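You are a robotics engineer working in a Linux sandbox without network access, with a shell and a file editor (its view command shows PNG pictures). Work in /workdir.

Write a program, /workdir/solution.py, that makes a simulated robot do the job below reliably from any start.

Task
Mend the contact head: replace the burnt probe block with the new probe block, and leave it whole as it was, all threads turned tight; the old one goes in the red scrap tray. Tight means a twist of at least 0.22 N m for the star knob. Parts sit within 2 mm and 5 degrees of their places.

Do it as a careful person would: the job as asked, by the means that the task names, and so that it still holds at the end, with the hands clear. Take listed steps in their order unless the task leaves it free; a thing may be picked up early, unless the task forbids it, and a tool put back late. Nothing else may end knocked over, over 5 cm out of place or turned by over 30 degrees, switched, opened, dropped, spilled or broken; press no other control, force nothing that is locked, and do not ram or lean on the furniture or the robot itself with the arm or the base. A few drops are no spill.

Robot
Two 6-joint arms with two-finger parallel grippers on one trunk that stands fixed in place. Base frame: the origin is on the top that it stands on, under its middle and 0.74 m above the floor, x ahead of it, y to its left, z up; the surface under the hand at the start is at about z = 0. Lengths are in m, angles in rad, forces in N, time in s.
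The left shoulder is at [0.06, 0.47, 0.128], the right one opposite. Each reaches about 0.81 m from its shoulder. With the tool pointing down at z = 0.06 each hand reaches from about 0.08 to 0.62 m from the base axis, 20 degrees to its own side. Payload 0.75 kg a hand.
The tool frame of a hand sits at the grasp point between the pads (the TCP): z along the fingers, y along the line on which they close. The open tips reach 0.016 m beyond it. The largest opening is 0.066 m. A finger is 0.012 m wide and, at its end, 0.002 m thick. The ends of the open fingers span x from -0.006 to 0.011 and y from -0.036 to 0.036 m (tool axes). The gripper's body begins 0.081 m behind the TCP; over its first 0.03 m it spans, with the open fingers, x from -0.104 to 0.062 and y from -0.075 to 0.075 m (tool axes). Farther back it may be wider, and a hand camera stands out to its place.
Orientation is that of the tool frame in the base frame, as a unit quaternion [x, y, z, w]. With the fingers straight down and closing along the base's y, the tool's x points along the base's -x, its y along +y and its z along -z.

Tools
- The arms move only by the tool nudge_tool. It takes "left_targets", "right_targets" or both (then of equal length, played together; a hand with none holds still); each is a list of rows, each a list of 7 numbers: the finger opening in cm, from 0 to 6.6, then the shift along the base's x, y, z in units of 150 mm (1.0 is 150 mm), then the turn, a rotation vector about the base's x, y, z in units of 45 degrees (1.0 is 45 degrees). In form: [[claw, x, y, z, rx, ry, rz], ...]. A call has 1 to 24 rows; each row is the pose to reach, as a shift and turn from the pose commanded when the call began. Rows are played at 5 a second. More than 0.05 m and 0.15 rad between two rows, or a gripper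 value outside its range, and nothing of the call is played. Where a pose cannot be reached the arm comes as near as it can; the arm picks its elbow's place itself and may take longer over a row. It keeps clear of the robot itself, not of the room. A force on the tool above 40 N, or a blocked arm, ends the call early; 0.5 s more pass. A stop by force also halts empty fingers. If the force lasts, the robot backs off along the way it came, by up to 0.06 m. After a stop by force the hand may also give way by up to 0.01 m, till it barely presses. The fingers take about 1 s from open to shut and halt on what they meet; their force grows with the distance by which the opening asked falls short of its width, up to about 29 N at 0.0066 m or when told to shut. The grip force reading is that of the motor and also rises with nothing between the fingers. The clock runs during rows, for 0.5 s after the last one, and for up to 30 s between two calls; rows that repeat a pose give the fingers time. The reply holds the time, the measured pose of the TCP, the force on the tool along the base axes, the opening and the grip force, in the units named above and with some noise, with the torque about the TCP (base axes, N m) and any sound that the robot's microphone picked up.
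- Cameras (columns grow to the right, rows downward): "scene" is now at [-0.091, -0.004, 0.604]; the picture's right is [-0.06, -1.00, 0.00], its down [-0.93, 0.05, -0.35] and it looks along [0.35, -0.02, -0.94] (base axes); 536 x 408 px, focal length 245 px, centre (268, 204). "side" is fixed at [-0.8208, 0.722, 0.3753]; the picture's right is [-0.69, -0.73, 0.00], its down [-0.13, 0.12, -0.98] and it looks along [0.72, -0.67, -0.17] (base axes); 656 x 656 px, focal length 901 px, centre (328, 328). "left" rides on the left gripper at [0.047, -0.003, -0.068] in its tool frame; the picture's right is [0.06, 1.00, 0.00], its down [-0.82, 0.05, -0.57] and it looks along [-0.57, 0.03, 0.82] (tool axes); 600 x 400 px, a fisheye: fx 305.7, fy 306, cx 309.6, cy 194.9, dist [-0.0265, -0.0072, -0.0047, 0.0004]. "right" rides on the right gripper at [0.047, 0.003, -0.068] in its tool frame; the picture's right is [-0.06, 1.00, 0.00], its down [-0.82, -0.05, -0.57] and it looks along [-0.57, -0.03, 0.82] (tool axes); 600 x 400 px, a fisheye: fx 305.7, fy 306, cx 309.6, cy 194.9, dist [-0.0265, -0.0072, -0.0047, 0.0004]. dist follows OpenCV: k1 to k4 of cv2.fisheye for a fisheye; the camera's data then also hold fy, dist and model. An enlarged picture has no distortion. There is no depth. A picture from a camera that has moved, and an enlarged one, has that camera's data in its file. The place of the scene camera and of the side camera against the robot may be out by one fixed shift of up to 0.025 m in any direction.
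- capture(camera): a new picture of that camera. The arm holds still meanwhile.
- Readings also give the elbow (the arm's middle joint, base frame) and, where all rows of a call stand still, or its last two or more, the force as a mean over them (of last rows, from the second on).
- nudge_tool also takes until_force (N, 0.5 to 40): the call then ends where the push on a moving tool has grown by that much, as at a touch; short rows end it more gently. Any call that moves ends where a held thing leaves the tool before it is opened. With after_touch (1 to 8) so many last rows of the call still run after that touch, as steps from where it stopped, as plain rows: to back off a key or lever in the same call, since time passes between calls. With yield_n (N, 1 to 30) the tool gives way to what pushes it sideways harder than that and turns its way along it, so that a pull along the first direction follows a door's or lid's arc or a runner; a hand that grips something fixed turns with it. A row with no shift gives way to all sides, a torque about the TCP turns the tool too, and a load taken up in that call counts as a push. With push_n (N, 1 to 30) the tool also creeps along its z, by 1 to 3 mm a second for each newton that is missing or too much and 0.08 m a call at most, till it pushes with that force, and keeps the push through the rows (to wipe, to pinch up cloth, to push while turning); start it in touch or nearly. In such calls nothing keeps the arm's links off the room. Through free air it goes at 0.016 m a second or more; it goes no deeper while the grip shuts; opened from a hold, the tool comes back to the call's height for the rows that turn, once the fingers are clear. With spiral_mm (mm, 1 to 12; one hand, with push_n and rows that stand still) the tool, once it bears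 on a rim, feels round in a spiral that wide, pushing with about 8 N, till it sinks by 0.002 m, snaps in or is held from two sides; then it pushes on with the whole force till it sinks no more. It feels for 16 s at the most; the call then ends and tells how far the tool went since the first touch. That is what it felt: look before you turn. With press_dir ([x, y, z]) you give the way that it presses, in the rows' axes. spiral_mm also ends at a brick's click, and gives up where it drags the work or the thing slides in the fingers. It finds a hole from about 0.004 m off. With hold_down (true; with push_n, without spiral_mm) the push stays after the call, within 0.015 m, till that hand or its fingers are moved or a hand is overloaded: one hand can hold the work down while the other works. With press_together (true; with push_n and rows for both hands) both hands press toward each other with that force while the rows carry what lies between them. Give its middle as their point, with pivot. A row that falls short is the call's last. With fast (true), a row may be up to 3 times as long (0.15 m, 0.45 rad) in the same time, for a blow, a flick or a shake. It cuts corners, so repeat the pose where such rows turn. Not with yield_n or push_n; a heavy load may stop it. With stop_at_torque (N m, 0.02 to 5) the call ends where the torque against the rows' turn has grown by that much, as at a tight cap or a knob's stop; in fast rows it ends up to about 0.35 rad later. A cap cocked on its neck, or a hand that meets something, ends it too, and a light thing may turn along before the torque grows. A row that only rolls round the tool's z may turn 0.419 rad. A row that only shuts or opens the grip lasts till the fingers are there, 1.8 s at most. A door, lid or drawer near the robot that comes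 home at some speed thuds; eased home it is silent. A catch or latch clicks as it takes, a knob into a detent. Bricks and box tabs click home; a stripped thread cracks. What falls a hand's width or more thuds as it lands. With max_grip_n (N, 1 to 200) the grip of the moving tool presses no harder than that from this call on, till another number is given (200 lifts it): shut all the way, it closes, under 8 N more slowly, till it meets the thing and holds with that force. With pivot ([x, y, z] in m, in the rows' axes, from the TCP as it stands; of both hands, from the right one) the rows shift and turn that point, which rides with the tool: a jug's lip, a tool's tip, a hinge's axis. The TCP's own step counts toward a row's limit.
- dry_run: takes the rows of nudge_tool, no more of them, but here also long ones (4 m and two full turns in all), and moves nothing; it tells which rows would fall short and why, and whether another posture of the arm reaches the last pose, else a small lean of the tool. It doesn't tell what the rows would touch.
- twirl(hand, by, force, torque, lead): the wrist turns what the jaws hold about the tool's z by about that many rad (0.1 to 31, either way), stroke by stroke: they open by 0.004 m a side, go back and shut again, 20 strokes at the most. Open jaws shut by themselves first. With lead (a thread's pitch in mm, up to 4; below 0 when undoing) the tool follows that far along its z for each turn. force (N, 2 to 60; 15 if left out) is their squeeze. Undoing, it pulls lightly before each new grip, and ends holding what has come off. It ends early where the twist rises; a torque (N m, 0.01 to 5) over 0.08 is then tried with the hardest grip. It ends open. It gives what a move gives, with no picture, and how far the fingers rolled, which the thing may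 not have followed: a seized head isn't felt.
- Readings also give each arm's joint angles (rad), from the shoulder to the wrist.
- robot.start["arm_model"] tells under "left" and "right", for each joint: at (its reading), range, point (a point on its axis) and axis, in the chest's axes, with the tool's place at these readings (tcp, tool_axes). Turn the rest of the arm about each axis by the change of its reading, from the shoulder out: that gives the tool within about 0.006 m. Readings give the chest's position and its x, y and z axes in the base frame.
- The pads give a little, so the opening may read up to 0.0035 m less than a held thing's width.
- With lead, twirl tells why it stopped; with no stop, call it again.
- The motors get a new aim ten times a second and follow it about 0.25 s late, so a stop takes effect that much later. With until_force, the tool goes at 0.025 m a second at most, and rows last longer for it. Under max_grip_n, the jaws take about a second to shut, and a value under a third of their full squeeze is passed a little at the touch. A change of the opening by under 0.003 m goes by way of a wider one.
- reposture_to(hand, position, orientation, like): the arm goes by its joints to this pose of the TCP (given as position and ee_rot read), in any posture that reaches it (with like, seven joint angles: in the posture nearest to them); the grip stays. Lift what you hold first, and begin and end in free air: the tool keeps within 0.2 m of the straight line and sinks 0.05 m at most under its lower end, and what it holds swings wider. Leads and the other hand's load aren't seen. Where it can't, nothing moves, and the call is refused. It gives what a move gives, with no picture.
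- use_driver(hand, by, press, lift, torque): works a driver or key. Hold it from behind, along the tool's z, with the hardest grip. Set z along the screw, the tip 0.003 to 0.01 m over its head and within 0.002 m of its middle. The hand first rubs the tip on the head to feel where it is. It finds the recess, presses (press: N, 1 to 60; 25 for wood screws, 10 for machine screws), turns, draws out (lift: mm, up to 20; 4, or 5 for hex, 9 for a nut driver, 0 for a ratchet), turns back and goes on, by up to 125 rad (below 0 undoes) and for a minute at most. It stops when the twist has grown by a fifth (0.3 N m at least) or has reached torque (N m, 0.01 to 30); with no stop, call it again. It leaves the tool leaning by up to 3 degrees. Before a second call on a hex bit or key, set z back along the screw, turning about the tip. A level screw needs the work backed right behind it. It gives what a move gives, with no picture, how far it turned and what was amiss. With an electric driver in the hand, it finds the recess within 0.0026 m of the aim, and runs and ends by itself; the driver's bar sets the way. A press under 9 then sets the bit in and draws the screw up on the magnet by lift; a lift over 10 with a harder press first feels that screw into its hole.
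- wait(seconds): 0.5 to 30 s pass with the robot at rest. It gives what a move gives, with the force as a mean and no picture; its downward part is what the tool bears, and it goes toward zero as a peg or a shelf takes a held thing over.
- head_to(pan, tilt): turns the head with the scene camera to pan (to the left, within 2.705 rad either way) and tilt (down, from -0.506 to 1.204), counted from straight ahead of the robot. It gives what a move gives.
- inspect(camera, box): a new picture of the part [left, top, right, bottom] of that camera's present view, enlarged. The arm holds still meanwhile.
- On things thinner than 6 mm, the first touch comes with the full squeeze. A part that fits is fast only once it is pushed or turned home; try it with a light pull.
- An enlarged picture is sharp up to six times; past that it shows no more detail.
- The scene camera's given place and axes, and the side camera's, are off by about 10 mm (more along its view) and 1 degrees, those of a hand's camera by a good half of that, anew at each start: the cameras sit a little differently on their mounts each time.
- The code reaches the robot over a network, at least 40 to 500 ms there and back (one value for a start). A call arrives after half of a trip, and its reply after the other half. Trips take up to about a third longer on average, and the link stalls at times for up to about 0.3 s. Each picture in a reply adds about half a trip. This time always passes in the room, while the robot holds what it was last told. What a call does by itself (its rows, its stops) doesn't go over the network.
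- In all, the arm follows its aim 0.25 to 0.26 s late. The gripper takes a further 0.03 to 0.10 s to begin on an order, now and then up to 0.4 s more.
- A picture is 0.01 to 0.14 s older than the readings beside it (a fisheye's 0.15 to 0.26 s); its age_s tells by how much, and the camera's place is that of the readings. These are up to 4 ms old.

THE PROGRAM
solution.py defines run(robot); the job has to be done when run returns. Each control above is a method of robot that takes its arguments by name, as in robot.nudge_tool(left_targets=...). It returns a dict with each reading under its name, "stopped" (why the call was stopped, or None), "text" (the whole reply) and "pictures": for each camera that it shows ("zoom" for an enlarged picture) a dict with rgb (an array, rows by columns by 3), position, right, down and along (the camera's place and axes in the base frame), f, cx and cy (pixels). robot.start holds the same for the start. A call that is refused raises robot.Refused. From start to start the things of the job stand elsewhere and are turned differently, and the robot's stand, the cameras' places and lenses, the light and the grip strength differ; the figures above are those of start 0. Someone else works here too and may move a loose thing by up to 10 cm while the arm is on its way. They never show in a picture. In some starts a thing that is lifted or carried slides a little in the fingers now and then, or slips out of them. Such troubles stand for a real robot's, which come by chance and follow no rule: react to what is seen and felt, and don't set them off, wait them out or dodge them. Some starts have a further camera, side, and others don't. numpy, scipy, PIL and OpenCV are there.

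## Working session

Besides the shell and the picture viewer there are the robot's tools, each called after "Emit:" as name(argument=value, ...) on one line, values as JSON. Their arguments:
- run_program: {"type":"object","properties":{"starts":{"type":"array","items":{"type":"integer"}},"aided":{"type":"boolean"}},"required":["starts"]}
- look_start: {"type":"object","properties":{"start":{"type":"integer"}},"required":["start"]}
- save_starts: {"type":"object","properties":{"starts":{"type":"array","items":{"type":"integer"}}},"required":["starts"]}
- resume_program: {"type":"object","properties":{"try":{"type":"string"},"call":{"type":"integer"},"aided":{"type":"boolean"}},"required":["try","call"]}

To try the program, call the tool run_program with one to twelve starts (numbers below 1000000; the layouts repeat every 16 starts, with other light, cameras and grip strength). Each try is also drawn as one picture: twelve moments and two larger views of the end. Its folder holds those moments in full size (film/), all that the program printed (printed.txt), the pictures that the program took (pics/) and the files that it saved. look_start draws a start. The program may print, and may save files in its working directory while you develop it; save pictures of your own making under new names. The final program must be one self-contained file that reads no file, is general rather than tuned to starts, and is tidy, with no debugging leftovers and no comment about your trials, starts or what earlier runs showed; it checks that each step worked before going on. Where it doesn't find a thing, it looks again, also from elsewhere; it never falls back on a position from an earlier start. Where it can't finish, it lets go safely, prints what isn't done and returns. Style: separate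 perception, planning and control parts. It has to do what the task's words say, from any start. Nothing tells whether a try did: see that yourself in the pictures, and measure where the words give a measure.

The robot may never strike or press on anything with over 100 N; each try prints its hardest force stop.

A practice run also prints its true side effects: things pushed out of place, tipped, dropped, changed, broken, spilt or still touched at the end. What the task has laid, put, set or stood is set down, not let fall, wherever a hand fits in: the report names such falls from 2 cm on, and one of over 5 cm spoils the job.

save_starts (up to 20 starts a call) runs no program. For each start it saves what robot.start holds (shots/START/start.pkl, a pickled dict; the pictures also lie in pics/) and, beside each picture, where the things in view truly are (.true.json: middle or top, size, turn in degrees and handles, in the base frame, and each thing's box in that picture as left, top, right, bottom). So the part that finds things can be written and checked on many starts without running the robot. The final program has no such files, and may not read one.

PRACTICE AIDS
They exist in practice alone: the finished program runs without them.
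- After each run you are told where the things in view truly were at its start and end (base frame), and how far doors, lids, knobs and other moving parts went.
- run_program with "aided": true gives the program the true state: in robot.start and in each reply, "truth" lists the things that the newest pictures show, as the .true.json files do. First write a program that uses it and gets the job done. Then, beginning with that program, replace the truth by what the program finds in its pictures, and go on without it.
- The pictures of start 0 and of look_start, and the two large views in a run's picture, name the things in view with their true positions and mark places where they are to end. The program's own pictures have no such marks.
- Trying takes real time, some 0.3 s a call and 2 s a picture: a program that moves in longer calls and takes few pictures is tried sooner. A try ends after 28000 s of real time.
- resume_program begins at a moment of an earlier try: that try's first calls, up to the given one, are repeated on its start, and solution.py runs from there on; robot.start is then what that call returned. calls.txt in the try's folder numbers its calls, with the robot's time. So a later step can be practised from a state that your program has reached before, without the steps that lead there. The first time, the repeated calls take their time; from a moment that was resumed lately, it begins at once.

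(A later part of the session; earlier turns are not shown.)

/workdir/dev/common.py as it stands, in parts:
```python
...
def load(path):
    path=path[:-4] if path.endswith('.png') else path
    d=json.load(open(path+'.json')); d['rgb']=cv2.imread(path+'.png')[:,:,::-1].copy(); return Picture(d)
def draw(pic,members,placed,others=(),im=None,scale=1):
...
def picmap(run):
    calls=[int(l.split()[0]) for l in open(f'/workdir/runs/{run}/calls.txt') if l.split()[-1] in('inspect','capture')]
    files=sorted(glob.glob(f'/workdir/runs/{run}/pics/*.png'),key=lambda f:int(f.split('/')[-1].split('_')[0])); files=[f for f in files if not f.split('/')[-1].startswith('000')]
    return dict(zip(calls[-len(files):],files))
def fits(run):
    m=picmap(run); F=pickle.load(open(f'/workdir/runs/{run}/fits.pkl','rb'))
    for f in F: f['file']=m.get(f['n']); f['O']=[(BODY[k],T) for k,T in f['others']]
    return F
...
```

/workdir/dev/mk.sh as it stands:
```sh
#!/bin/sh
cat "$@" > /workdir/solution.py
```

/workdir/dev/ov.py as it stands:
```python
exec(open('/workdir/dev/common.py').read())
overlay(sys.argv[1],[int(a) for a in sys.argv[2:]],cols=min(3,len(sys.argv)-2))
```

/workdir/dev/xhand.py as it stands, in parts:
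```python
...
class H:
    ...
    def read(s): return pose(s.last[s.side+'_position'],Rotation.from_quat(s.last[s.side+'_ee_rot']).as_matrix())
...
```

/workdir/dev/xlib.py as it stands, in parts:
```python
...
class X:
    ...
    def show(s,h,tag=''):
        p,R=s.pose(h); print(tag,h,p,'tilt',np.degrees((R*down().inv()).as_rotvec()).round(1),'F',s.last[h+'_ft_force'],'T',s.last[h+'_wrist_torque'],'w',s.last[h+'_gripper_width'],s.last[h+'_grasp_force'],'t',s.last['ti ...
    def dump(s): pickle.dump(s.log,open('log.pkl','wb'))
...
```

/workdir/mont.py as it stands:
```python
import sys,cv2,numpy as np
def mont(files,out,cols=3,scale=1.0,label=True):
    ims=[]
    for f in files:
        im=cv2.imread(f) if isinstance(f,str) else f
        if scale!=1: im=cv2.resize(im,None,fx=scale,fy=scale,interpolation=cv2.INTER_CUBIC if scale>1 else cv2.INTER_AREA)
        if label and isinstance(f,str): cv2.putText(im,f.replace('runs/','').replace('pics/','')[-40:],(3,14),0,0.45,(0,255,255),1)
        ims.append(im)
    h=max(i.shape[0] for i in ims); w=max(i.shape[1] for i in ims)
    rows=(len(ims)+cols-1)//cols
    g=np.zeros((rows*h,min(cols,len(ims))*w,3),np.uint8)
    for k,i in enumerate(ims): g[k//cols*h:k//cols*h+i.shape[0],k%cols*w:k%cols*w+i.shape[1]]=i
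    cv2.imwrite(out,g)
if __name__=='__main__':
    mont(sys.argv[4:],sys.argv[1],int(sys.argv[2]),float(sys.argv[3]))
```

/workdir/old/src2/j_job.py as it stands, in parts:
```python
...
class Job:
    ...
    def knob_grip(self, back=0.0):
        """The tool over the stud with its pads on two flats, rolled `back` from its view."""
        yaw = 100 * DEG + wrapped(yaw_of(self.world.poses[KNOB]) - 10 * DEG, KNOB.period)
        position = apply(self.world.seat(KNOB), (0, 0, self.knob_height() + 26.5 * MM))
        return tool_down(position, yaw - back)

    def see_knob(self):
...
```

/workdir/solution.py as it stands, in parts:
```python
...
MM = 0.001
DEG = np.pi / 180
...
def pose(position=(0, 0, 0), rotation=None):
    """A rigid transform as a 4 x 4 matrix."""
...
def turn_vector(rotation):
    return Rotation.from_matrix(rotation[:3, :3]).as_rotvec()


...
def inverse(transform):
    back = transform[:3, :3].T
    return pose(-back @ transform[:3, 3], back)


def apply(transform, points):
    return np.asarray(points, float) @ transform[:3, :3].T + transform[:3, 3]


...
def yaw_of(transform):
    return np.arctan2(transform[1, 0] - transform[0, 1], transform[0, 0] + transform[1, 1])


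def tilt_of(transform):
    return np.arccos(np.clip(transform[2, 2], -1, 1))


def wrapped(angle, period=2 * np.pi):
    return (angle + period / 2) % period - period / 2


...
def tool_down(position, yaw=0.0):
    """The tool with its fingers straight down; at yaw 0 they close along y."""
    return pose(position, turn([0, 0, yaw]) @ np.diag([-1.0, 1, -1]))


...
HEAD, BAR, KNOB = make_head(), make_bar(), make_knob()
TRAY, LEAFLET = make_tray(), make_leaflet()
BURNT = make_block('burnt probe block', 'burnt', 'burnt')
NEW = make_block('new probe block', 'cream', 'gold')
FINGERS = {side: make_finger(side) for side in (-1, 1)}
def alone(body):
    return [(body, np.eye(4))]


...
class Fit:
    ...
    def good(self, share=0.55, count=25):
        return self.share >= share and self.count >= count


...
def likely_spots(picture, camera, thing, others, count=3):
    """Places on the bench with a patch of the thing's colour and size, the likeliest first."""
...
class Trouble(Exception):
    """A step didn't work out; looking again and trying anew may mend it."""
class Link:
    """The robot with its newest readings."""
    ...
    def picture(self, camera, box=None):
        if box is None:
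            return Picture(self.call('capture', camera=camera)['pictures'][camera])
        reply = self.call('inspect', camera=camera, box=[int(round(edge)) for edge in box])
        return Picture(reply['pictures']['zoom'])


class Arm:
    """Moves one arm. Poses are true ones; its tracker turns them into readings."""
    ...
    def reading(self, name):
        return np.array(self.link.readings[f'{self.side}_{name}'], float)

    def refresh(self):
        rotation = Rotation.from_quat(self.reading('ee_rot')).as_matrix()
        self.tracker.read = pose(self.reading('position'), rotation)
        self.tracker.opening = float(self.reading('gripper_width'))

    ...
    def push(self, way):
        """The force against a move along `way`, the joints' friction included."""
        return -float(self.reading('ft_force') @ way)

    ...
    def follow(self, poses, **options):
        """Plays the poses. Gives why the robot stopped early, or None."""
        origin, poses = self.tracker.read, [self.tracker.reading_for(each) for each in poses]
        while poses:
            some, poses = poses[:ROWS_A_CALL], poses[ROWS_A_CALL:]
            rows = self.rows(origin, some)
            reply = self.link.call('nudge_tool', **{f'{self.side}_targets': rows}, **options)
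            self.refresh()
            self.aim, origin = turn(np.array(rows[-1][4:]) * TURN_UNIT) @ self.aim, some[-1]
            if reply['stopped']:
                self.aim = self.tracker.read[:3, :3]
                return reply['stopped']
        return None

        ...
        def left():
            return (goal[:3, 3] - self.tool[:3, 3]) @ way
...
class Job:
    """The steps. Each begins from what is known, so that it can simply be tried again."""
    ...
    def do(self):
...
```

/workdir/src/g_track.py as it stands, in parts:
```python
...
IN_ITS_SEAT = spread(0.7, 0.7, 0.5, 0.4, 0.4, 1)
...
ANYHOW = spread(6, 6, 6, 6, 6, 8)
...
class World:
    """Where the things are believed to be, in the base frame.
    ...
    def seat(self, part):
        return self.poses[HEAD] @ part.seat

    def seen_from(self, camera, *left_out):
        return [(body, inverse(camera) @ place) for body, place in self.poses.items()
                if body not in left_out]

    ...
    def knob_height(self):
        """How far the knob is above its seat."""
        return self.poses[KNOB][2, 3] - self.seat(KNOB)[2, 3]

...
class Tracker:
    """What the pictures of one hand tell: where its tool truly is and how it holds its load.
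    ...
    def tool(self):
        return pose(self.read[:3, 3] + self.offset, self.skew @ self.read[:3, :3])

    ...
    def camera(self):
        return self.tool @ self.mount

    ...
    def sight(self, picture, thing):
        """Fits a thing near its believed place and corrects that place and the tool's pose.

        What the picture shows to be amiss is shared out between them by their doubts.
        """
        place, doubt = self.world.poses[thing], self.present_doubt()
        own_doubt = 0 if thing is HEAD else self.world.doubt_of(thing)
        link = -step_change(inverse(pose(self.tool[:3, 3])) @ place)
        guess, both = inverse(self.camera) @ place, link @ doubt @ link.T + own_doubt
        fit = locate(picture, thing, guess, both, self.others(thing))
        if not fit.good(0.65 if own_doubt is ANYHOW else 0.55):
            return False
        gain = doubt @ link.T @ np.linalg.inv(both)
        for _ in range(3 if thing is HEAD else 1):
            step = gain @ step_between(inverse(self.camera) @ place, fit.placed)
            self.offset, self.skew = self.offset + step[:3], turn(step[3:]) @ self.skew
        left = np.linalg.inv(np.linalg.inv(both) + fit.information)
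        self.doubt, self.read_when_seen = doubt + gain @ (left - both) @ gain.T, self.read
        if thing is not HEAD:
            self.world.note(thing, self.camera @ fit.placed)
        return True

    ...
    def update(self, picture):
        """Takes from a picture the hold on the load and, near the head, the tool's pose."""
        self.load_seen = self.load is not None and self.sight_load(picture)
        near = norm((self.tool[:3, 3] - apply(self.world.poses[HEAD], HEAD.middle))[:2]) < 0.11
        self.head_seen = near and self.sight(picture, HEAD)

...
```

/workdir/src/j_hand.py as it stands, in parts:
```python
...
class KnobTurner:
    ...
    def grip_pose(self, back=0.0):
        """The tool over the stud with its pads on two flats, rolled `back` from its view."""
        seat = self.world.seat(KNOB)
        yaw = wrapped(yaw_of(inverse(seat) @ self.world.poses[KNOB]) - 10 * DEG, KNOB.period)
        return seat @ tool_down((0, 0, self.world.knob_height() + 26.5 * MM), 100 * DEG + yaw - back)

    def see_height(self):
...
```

```bash
cd /workdir && python3 - <<'E'
def sub(p,*pairs):
    s=open(p).read()
    for a,b in pairs:
        assert a in s,(p,a[:60])
        s=s.replace(a,b)
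    open(p,'w').write(s)
sub('src/j_hand.py',("""        seat = self.world.seat(KNOB)
        yaw = wrapped(yaw_of(inverse(seat) @ self.world.poses[KNOB]) - 10 * DEG, KNOB.period)
        return seat @ tool_down((0, 0, self.world.knob_height() + 26.5 * MM), 100 * DEG + yaw - back)
""","""        yaw = 100 * DEG + wrapped(yaw_of(self.world.poses[KNOB]) - 10 * DEG, KNOB.period)
        position = apply(self.world.seat(KNOB), (0, 0, self.world.knob_height() + 26.5 * MM))
        return tool_down(position, yaw - back)
"""))
sub('src/g_track.py',("if not fit.good(0.65 if own_doubt is ANYHOW else 0.55):","if not fit.good(0.55 if thing is HEAD or own_doubt is IN_ITS_SEAT else 0.68):"))
E
cat > dev/dbg.py <<'E'

# ---- dev only
import pickle, io as _io, time as _time
np.set_printoptions(precision=4,suppress=True,linewidth=200)
LOGF=open('log.txt','w')
def log(*a): print(*a,file=LOGF,flush=True)
def fmt(T): return '%s %s'%((T[:3,3]*1e3).round(1),np.degrees(turn_vector(T)).round(1))
FLIP=np.diag([-1.,1,-1,1])
DBG=dict(truth=[],fits=[],n=0,world=None,step=0)
def thing(n):
    for t in DBG['truth']:
        if t['name']==n: return t
def rel(T):
    w=DBG['world']; return inverse(w.poses[HEAD])@T if w and HEAD in w.poses else T
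def true_pose(part):
    t=thing(part.name) if part is not TRAY else thing('red scrap tray')
    return t and '%s y%d t%d'%((np.array(t['centre'])*1e3).round(),wrapped((t['yaw']+90)*DEG)/DEG,t['tilt'])
_call=Link.call
def call(self,control,**a):
    DBG['n']+=1; r=_call(self,control,**a)
    if 'truth' in r: DBG['truth']=r['truth']
    if r.get('stopped'): log('   #%d STOP'%DBG['n'],control,r['stopped'])
    ex=[x for x in r['text'].split('\n') if x and not x.startswith(('left','right','chest','head','time','stopped'))]
    if ex and control in('nudge_tool','twirl','wait'): log('   #%d TEXT'%DBG['n'],ex)
    if control=='dry_run': DBG['dry']=r['text'][:150].replace('\n',' ')
    return r
Link.call=call
def show(arm,tag=''):
    t=arm.tracker; s='#%d %s %s F%s w%.1f g%.0f'%(DBG['n'],tag,fmt(rel(arm.tool)@FLIP),arm.reading('ft_force'),t.opening*1e3,arm.reading('grasp_force'))
    if t.load: s+=' | load '+fmt(inverse(t.load.seat)@rel(arm.tool@t.hold))+' true '+str(true_pose(t.load))
    elif DBG.get('part'): s+=' true '+str(true_pose(DBG['part']))
    log(s)
NAMES={HEAD:'head',TRAY:'tray',BAR:'bar',KNOB:'knob',NEW:'new',BURNT:'burnt',LEAFLET:'leaflet'}
def _others(others): return [(NAMES.get(b) or [k for k in FINGERS if FINGERS[k] is b][0],T) for b,T in others if b in NAMES or b in FINGERS.values()]
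def _keep(**k):
    DBG['fits'].append(dict(n=DBG['n'],**k))
    with open('fits.pkl','ab') as f: pickle.dump(DBG['fits'][-1],f)
_locate=locate
def locate(picture,th,guess,doubt,others=()):
    f=_locate(picture,th,guess,doubt,others); DBG['fit']=f
    _keep(thing=NAMES.get(th),guess=guess,doubt=doubt,placed=f.placed,share=f.share,count=f.count,others=_others(others)); return f
_sight=Tracker.sight
def sight(self,picture,thing,*a):
    T=self.tool; r=_sight(self,picture,thing,*a); f=DBG['fit']
    log('   #%d sight'%DBG['n'],NAMES[thing],r,'%.2f %d'%(f.share,f.count),'tool',fmt(pose(self.tool[:3,3]-T[:3,3],self.tool[:3,:3]@T[:3,:3].T)),'' if thing is HEAD else 'at '+fmt(rel(self.world.poses[thing]))+' true '+str(true_pose(thing)))
    return r
Tracker.sight=sight
_sl=Tracker.sight_load
def sight_load(self,picture):
    T=self.hold; r=_sl(self,picture); f=DBG['fit']
    log('   #%d load'%DBG['n'],r,'%.2f %d'%(f.share,f.count),'change',fmt(inverse(T)@self.hold)); return r
Tracker.sight_load=sight_load
_cal=Tracker.calibrate
def calibrate(self,picture):
    r=_cal(self,picture); log('   calib',r,r and fmt(inverse(inverse(picture.pose)@self.read)@inverse(self.mount))); return r
Tracker.calibrate=calibrate
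def _found(f,th,camera,others,**k):
    P=camera@f.placed; log('   #%d recognise'%DBG['n'],th.name,'%.2f %d'%(f.share,f.count),'mid',(apply(P,th.middle)*1e3).round(),'y%d t%d'%(yaw_of(P)/DEG,tilt_of(P)/DEG),'true',true_pose(th))
    _keep(thing=NAMES.get(th),placed=f.placed,camera=camera,share=f.share,count=f.count,others=_others(others),**k); return f
_fl,_fh,_ff=find_loose,find_head,find_leaflet
def find_loose(picture,camera,th,spot,others): return _found(_fl(picture,camera,th,spot,others),th,camera,others,spot=spot,truth=thing(th.name))
def find_head(picture,spot): return _found(_fh(picture,spot),HEAD,picture.pose,(),spot=spot)
def find_leaflet(picture): return _found(_ff(picture),LEAFLET,picture.pose,())
def wrap(cls,name,after=True):
    f=getattr(cls,name)
    def g(self,*a,**k):
        arm=self if isinstance(self,Arm) else getattr(self,'hand',None)
        DBG['world']=self.world; link=(arm or self).link
        if arm and arm.load: DBG['part']=arm.load
        for x in a:
            if isinstance(x,Part): DBG['part']=x
        if not after and not(name=='know' and a[0] in self.world.poses): log('#%d >> %s'%(DBG['n'],name),*[x.name for x in a if isinstance(x,Body)],'t=%d real=%d'%(link.readings['time'],_time.time()-T0))
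        r=f(self,*a,**k)
        if after: show(arm,name+('' if r is None else '=%.3g'%r if np.isscalar(r) else ''))
        return r
    setattr(cls,name,g)
T0=_time.time()
for n in 'get_ready take_off scrap_burnt_block put_on check_head know clear_away'.split(): wrap(Job,n,False)
for n in 'pick insert stand_aside set_down put_in_tray release get_bearings search_for'.split(): wrap(Hand,n,False)
for n in 'undo tighten'.split(): wrap(KnobTurner,n,False)
for n in 'stroke tighten'.split(): wrap(KnobTurner,n)
wrap(Hand,'travel')
for n in 'shut_on draw_up advance withdraw'.split(): wrap(Arm,n)
_cf=Arm.can_pass
def can_pass(self,stops):
    r=_cf(self,stops)
    if not r: log('   #%d cannot reach'%DBG['n'],fmt(stops[-1]@FLIP),DBG['dry'][:90])
    return r
Arm.can_pass=can_pass
_ti=Trouble.__init__
def _tinit(self,text): log('#%d TROUBLE %s'%(DBG['n'],text)); _ti(self,text)
Trouble.__init__=_tinit

def _named(job):
    d={v:k for k,v in NAMES.items()}; d.update(stand=job.world.stand,world=job.world,link=job.link,left=job.left,right=job.right,ltr=job.left.tracker,rtr=job.right.tracker); return d
def _state(job): return (job.surveyor,job.world,job.left,job.right,job.left.tracker,job.right.tracker)
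def snapshot(job):
    ids={id(v):k for k,v in _named(job).items()}
    class P(pickle.Pickler):
        def persistent_id(s,o): return ids.get(id(o))
    b=_io.BytesIO(); P(b).dump([o.__dict__ for o in _state(job)]); return b.getvalue()
def restore(job,blob):
    d=_named(job)
    class U(pickle.Unpickler):
        def persistent_load(s,k): return d[k]
    for o,st in zip(_state(job),U(_io.BytesIO(blob)).load()): o.__dict__.update(st)
    job.left.refresh(); job.right.refresh(); DBG['world']=job.world
SNAPS=[]
def snap(job):
    SNAPS.append((DBG['n'],DBG['step'],snapshot(job))); pickle.dump(SNAPS,open('snaps.pkl','wb')); log('#%d SNAP step %d'%(DBG['n'],DBG['step']))
_steps=Job.steps
def steps(self):
    def mk(i,f):
        def g(): DBG['step']=i; snap(self); f()
        return g
    return [(n,mk(i,f)) for i,(n,f) in enumerate(_steps(self))][DBG['step']:]
Job.steps=steps
E
cat > dev/res.py <<'E'
# usage: res.py run call [experiment.py with def experiment(job)] -> solution.py that resumes from that snapshot
import sys,pickle,base64,subprocess
run,n=sys.argv[1],int(sys.argv[2])
S=[s for s in pickle.load(open(f'/workdir/runs/{run}/snaps.pkl','rb')) if s[0]==n][0]
subprocess.run('cd /workdir; dev/mk.sh src/*.py dev/dbg.py '+' '.join(sys.argv[3:]),shell=True)
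open('/workdir/solution.py','a').write(f'''
def run(robot):
    import base64
    job=Job(robot); restore(job,base64.b64decode({base64.b64encode(S[2])!r})); DBG['n']={n}; DBG['step']={S[1]}
    {'experiment(job)' if sys.argv[3:] else 'job.do()'}
''')
E
python3 - <<'E'
p='/workdir/dev/common.py'; s=open(p).read()
s=s.replace("m=picmap(run); F=pickle.load(open(f'/workdir/runs/{run}/fits.pkl','rb'))\n","""m=picmap(run); F=[]; fh=open(f'/workdir/runs/{run}/fits.pkl','rb')
    try:
        while 1:
            x=pickle.load(fh); F+=x if isinstance(x,list) else [x]
    except EOFError: pass
""")
open(p,'w').write(s)
E
cat > dev/t1.py <<'E'
exec(open('/workdir/dev/common.py').read())
# refit stored cases
for run,ns in (('016_start3',[387,369]),('016_start0',[572,373,326,198]),):
    for f in fits(run):
        if f['n'] in ns and f['thing']=='bar':
            pic=load(f['file']); t=time.time(); r=locate(pic,BAR,f['guess'],f['doubt'],f['O'])
            print(run,f['n'],'%.2f %d -> %.2f %d'%(f['share'],f['count'],r.share,r.count),fmt(inverse(f['guess'])@f['placed']),'->',fmt(inverse(f['guess'])@r.placed),'%.2fs'%(time.time()-t))
f=[f for f in fits('016_start5') if f['n']==257][0]; pic=load(f['file']); cam=f['camera']
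spot=apply(cam@f['placed'],BURNT.middle); t=time.time()
r=find_loose(pic,cam,BURNT,spot,f['O']); P=cam@r.placed; print(r.share,r.count,apply(P,BURNT.middle),tilt_of(P)/DEG,time.time()-t)
ims=[draw(pic,alone(BURNT),r.placed,f['O'])]
m=picmap('016_start4'); ov=load(m[6]); t=time.time(); lf=find_leaflet(ov); print(lf.share,time.time()-t)
W=World([np.array([0.06,0.47,0.08]),np.array([0.06,-0.47,0.08])]); W.poses[LEAFLET]=ov.pose@lf.placed
sp=likely_spots(ov,ov.pose,HEAD,W.seen_from(ov.pose)); print(sp)
pic=load(m[7]); t=time.time(); r=find_head(pic,sp[0]); print(r.share,r.count,time.time()-t)
ims.append(draw(pic,alone(HEAD),r.placed)); mont(ims,'/tmp/m.png',2,1)
E
python3 dev/t1.py
```

```text
016_start3 369 0.85 171 -> 0.92 183 [-0. -0.  0.] [0.02 0.15 0.01] -> [-0.  -0.   0.1] [-0.07  0.18 -0.  ] 0.07s
016_start3 387 0.77 149 -> 0.83 151 [ 0.   1.6 -0. ] [-0.89 -0.14  0.01] -> [0.  0.1 0.7] [ 0.51 -0.1  -0.09] 0.07s
016_start0 326 0.97 192 -> 0.97 192 [-1.   1.5  0.7] [ 1.94 -0.23 -0.16] -> [-1.   1.5  0.7] [ 1.94 -0.23 -0.16] 0.05s
016_start0 373 0.89 161 -> 0.89 161 [0.1 0.2 0.4] [ 0.56 -0.09  0.12] -> [0.1 0.2 0.4] [ 0.56 -0.09  0.12] 0.08s
016_start0 572 0.83 82 -> 0.83 82 [0.1 0.6 1.2] [ 2.64 -0.57 -0.36] -> [0.1 0.6 1.2] [ 2.64 -0.57 -0.36] 0.08s
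0.7048611111111112 203 [0.1244 0.08   0.0223] 84.38019309241432 11.287002086639404
0.9555555555555556 1.9635448455810547
[[ 0.164 -0.054  0.015]]
0.9452479338842975 915 2.884087324142456
```

View /tmp/m.png

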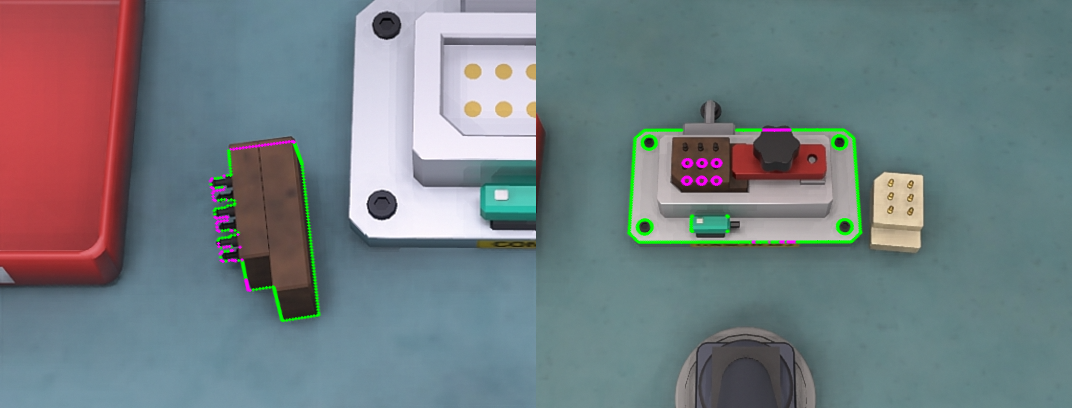

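```bash
cd /workdir; ls; wc -l src/*.py dev/*.py; cat dev/mk.sh
```

```text
dev
mont.py
old
pics
runs
shots
solution.py
src
start0
   130 src/a_geometry.py
   112 src/b_body.py
   152 src/c_shapes.py
   174 src/d_fit.py
    57 src/e_search.py
   102 src/f_find.py
   246 src/g_track.py
   148 src/h_plan.py
   177 src/i_arm.py
   310 src/j_hand.py
   143 src/k_job.py
    40 dev/ba0.py
    41 dev/common.py
   117 dev/dbg.py
    44 dev/dimfit.py
    12 dev/dims1.py
    10 dev/dims2.py
    18 dev/dims3.py
    22 dev/dims4.py
    40 dev/dims5.py
    20 dev/dims6.py
    13 dev/e1.py
    22 dev/e2.py
    22 dev/e3.py
    23 dev/e4.py
    13 dev/e5.py
    10 dev/e6.py
    48 dev/e7.py
    36 dev/f1.py
    26 dev/f2.py
     7 dev/f3.py
    27 dev/fing1.py
    20 dev/fr1.py
    30 dev/he1.py
    15 dev/kin.py
     1 dev/m0.py
     2 dev/ov.py
    22 dev/p1.py
    11 dev/res.py
    32 dev/shapes2.py
    23 dev/shapes_param.py
    16 dev/t1.py
     7 dev/x1.py
    72 dev/xhand.py
    38 dev/xlib.py
  2651 total
#!/bin/sh
cat "$@" > /workdir/solution.py
```

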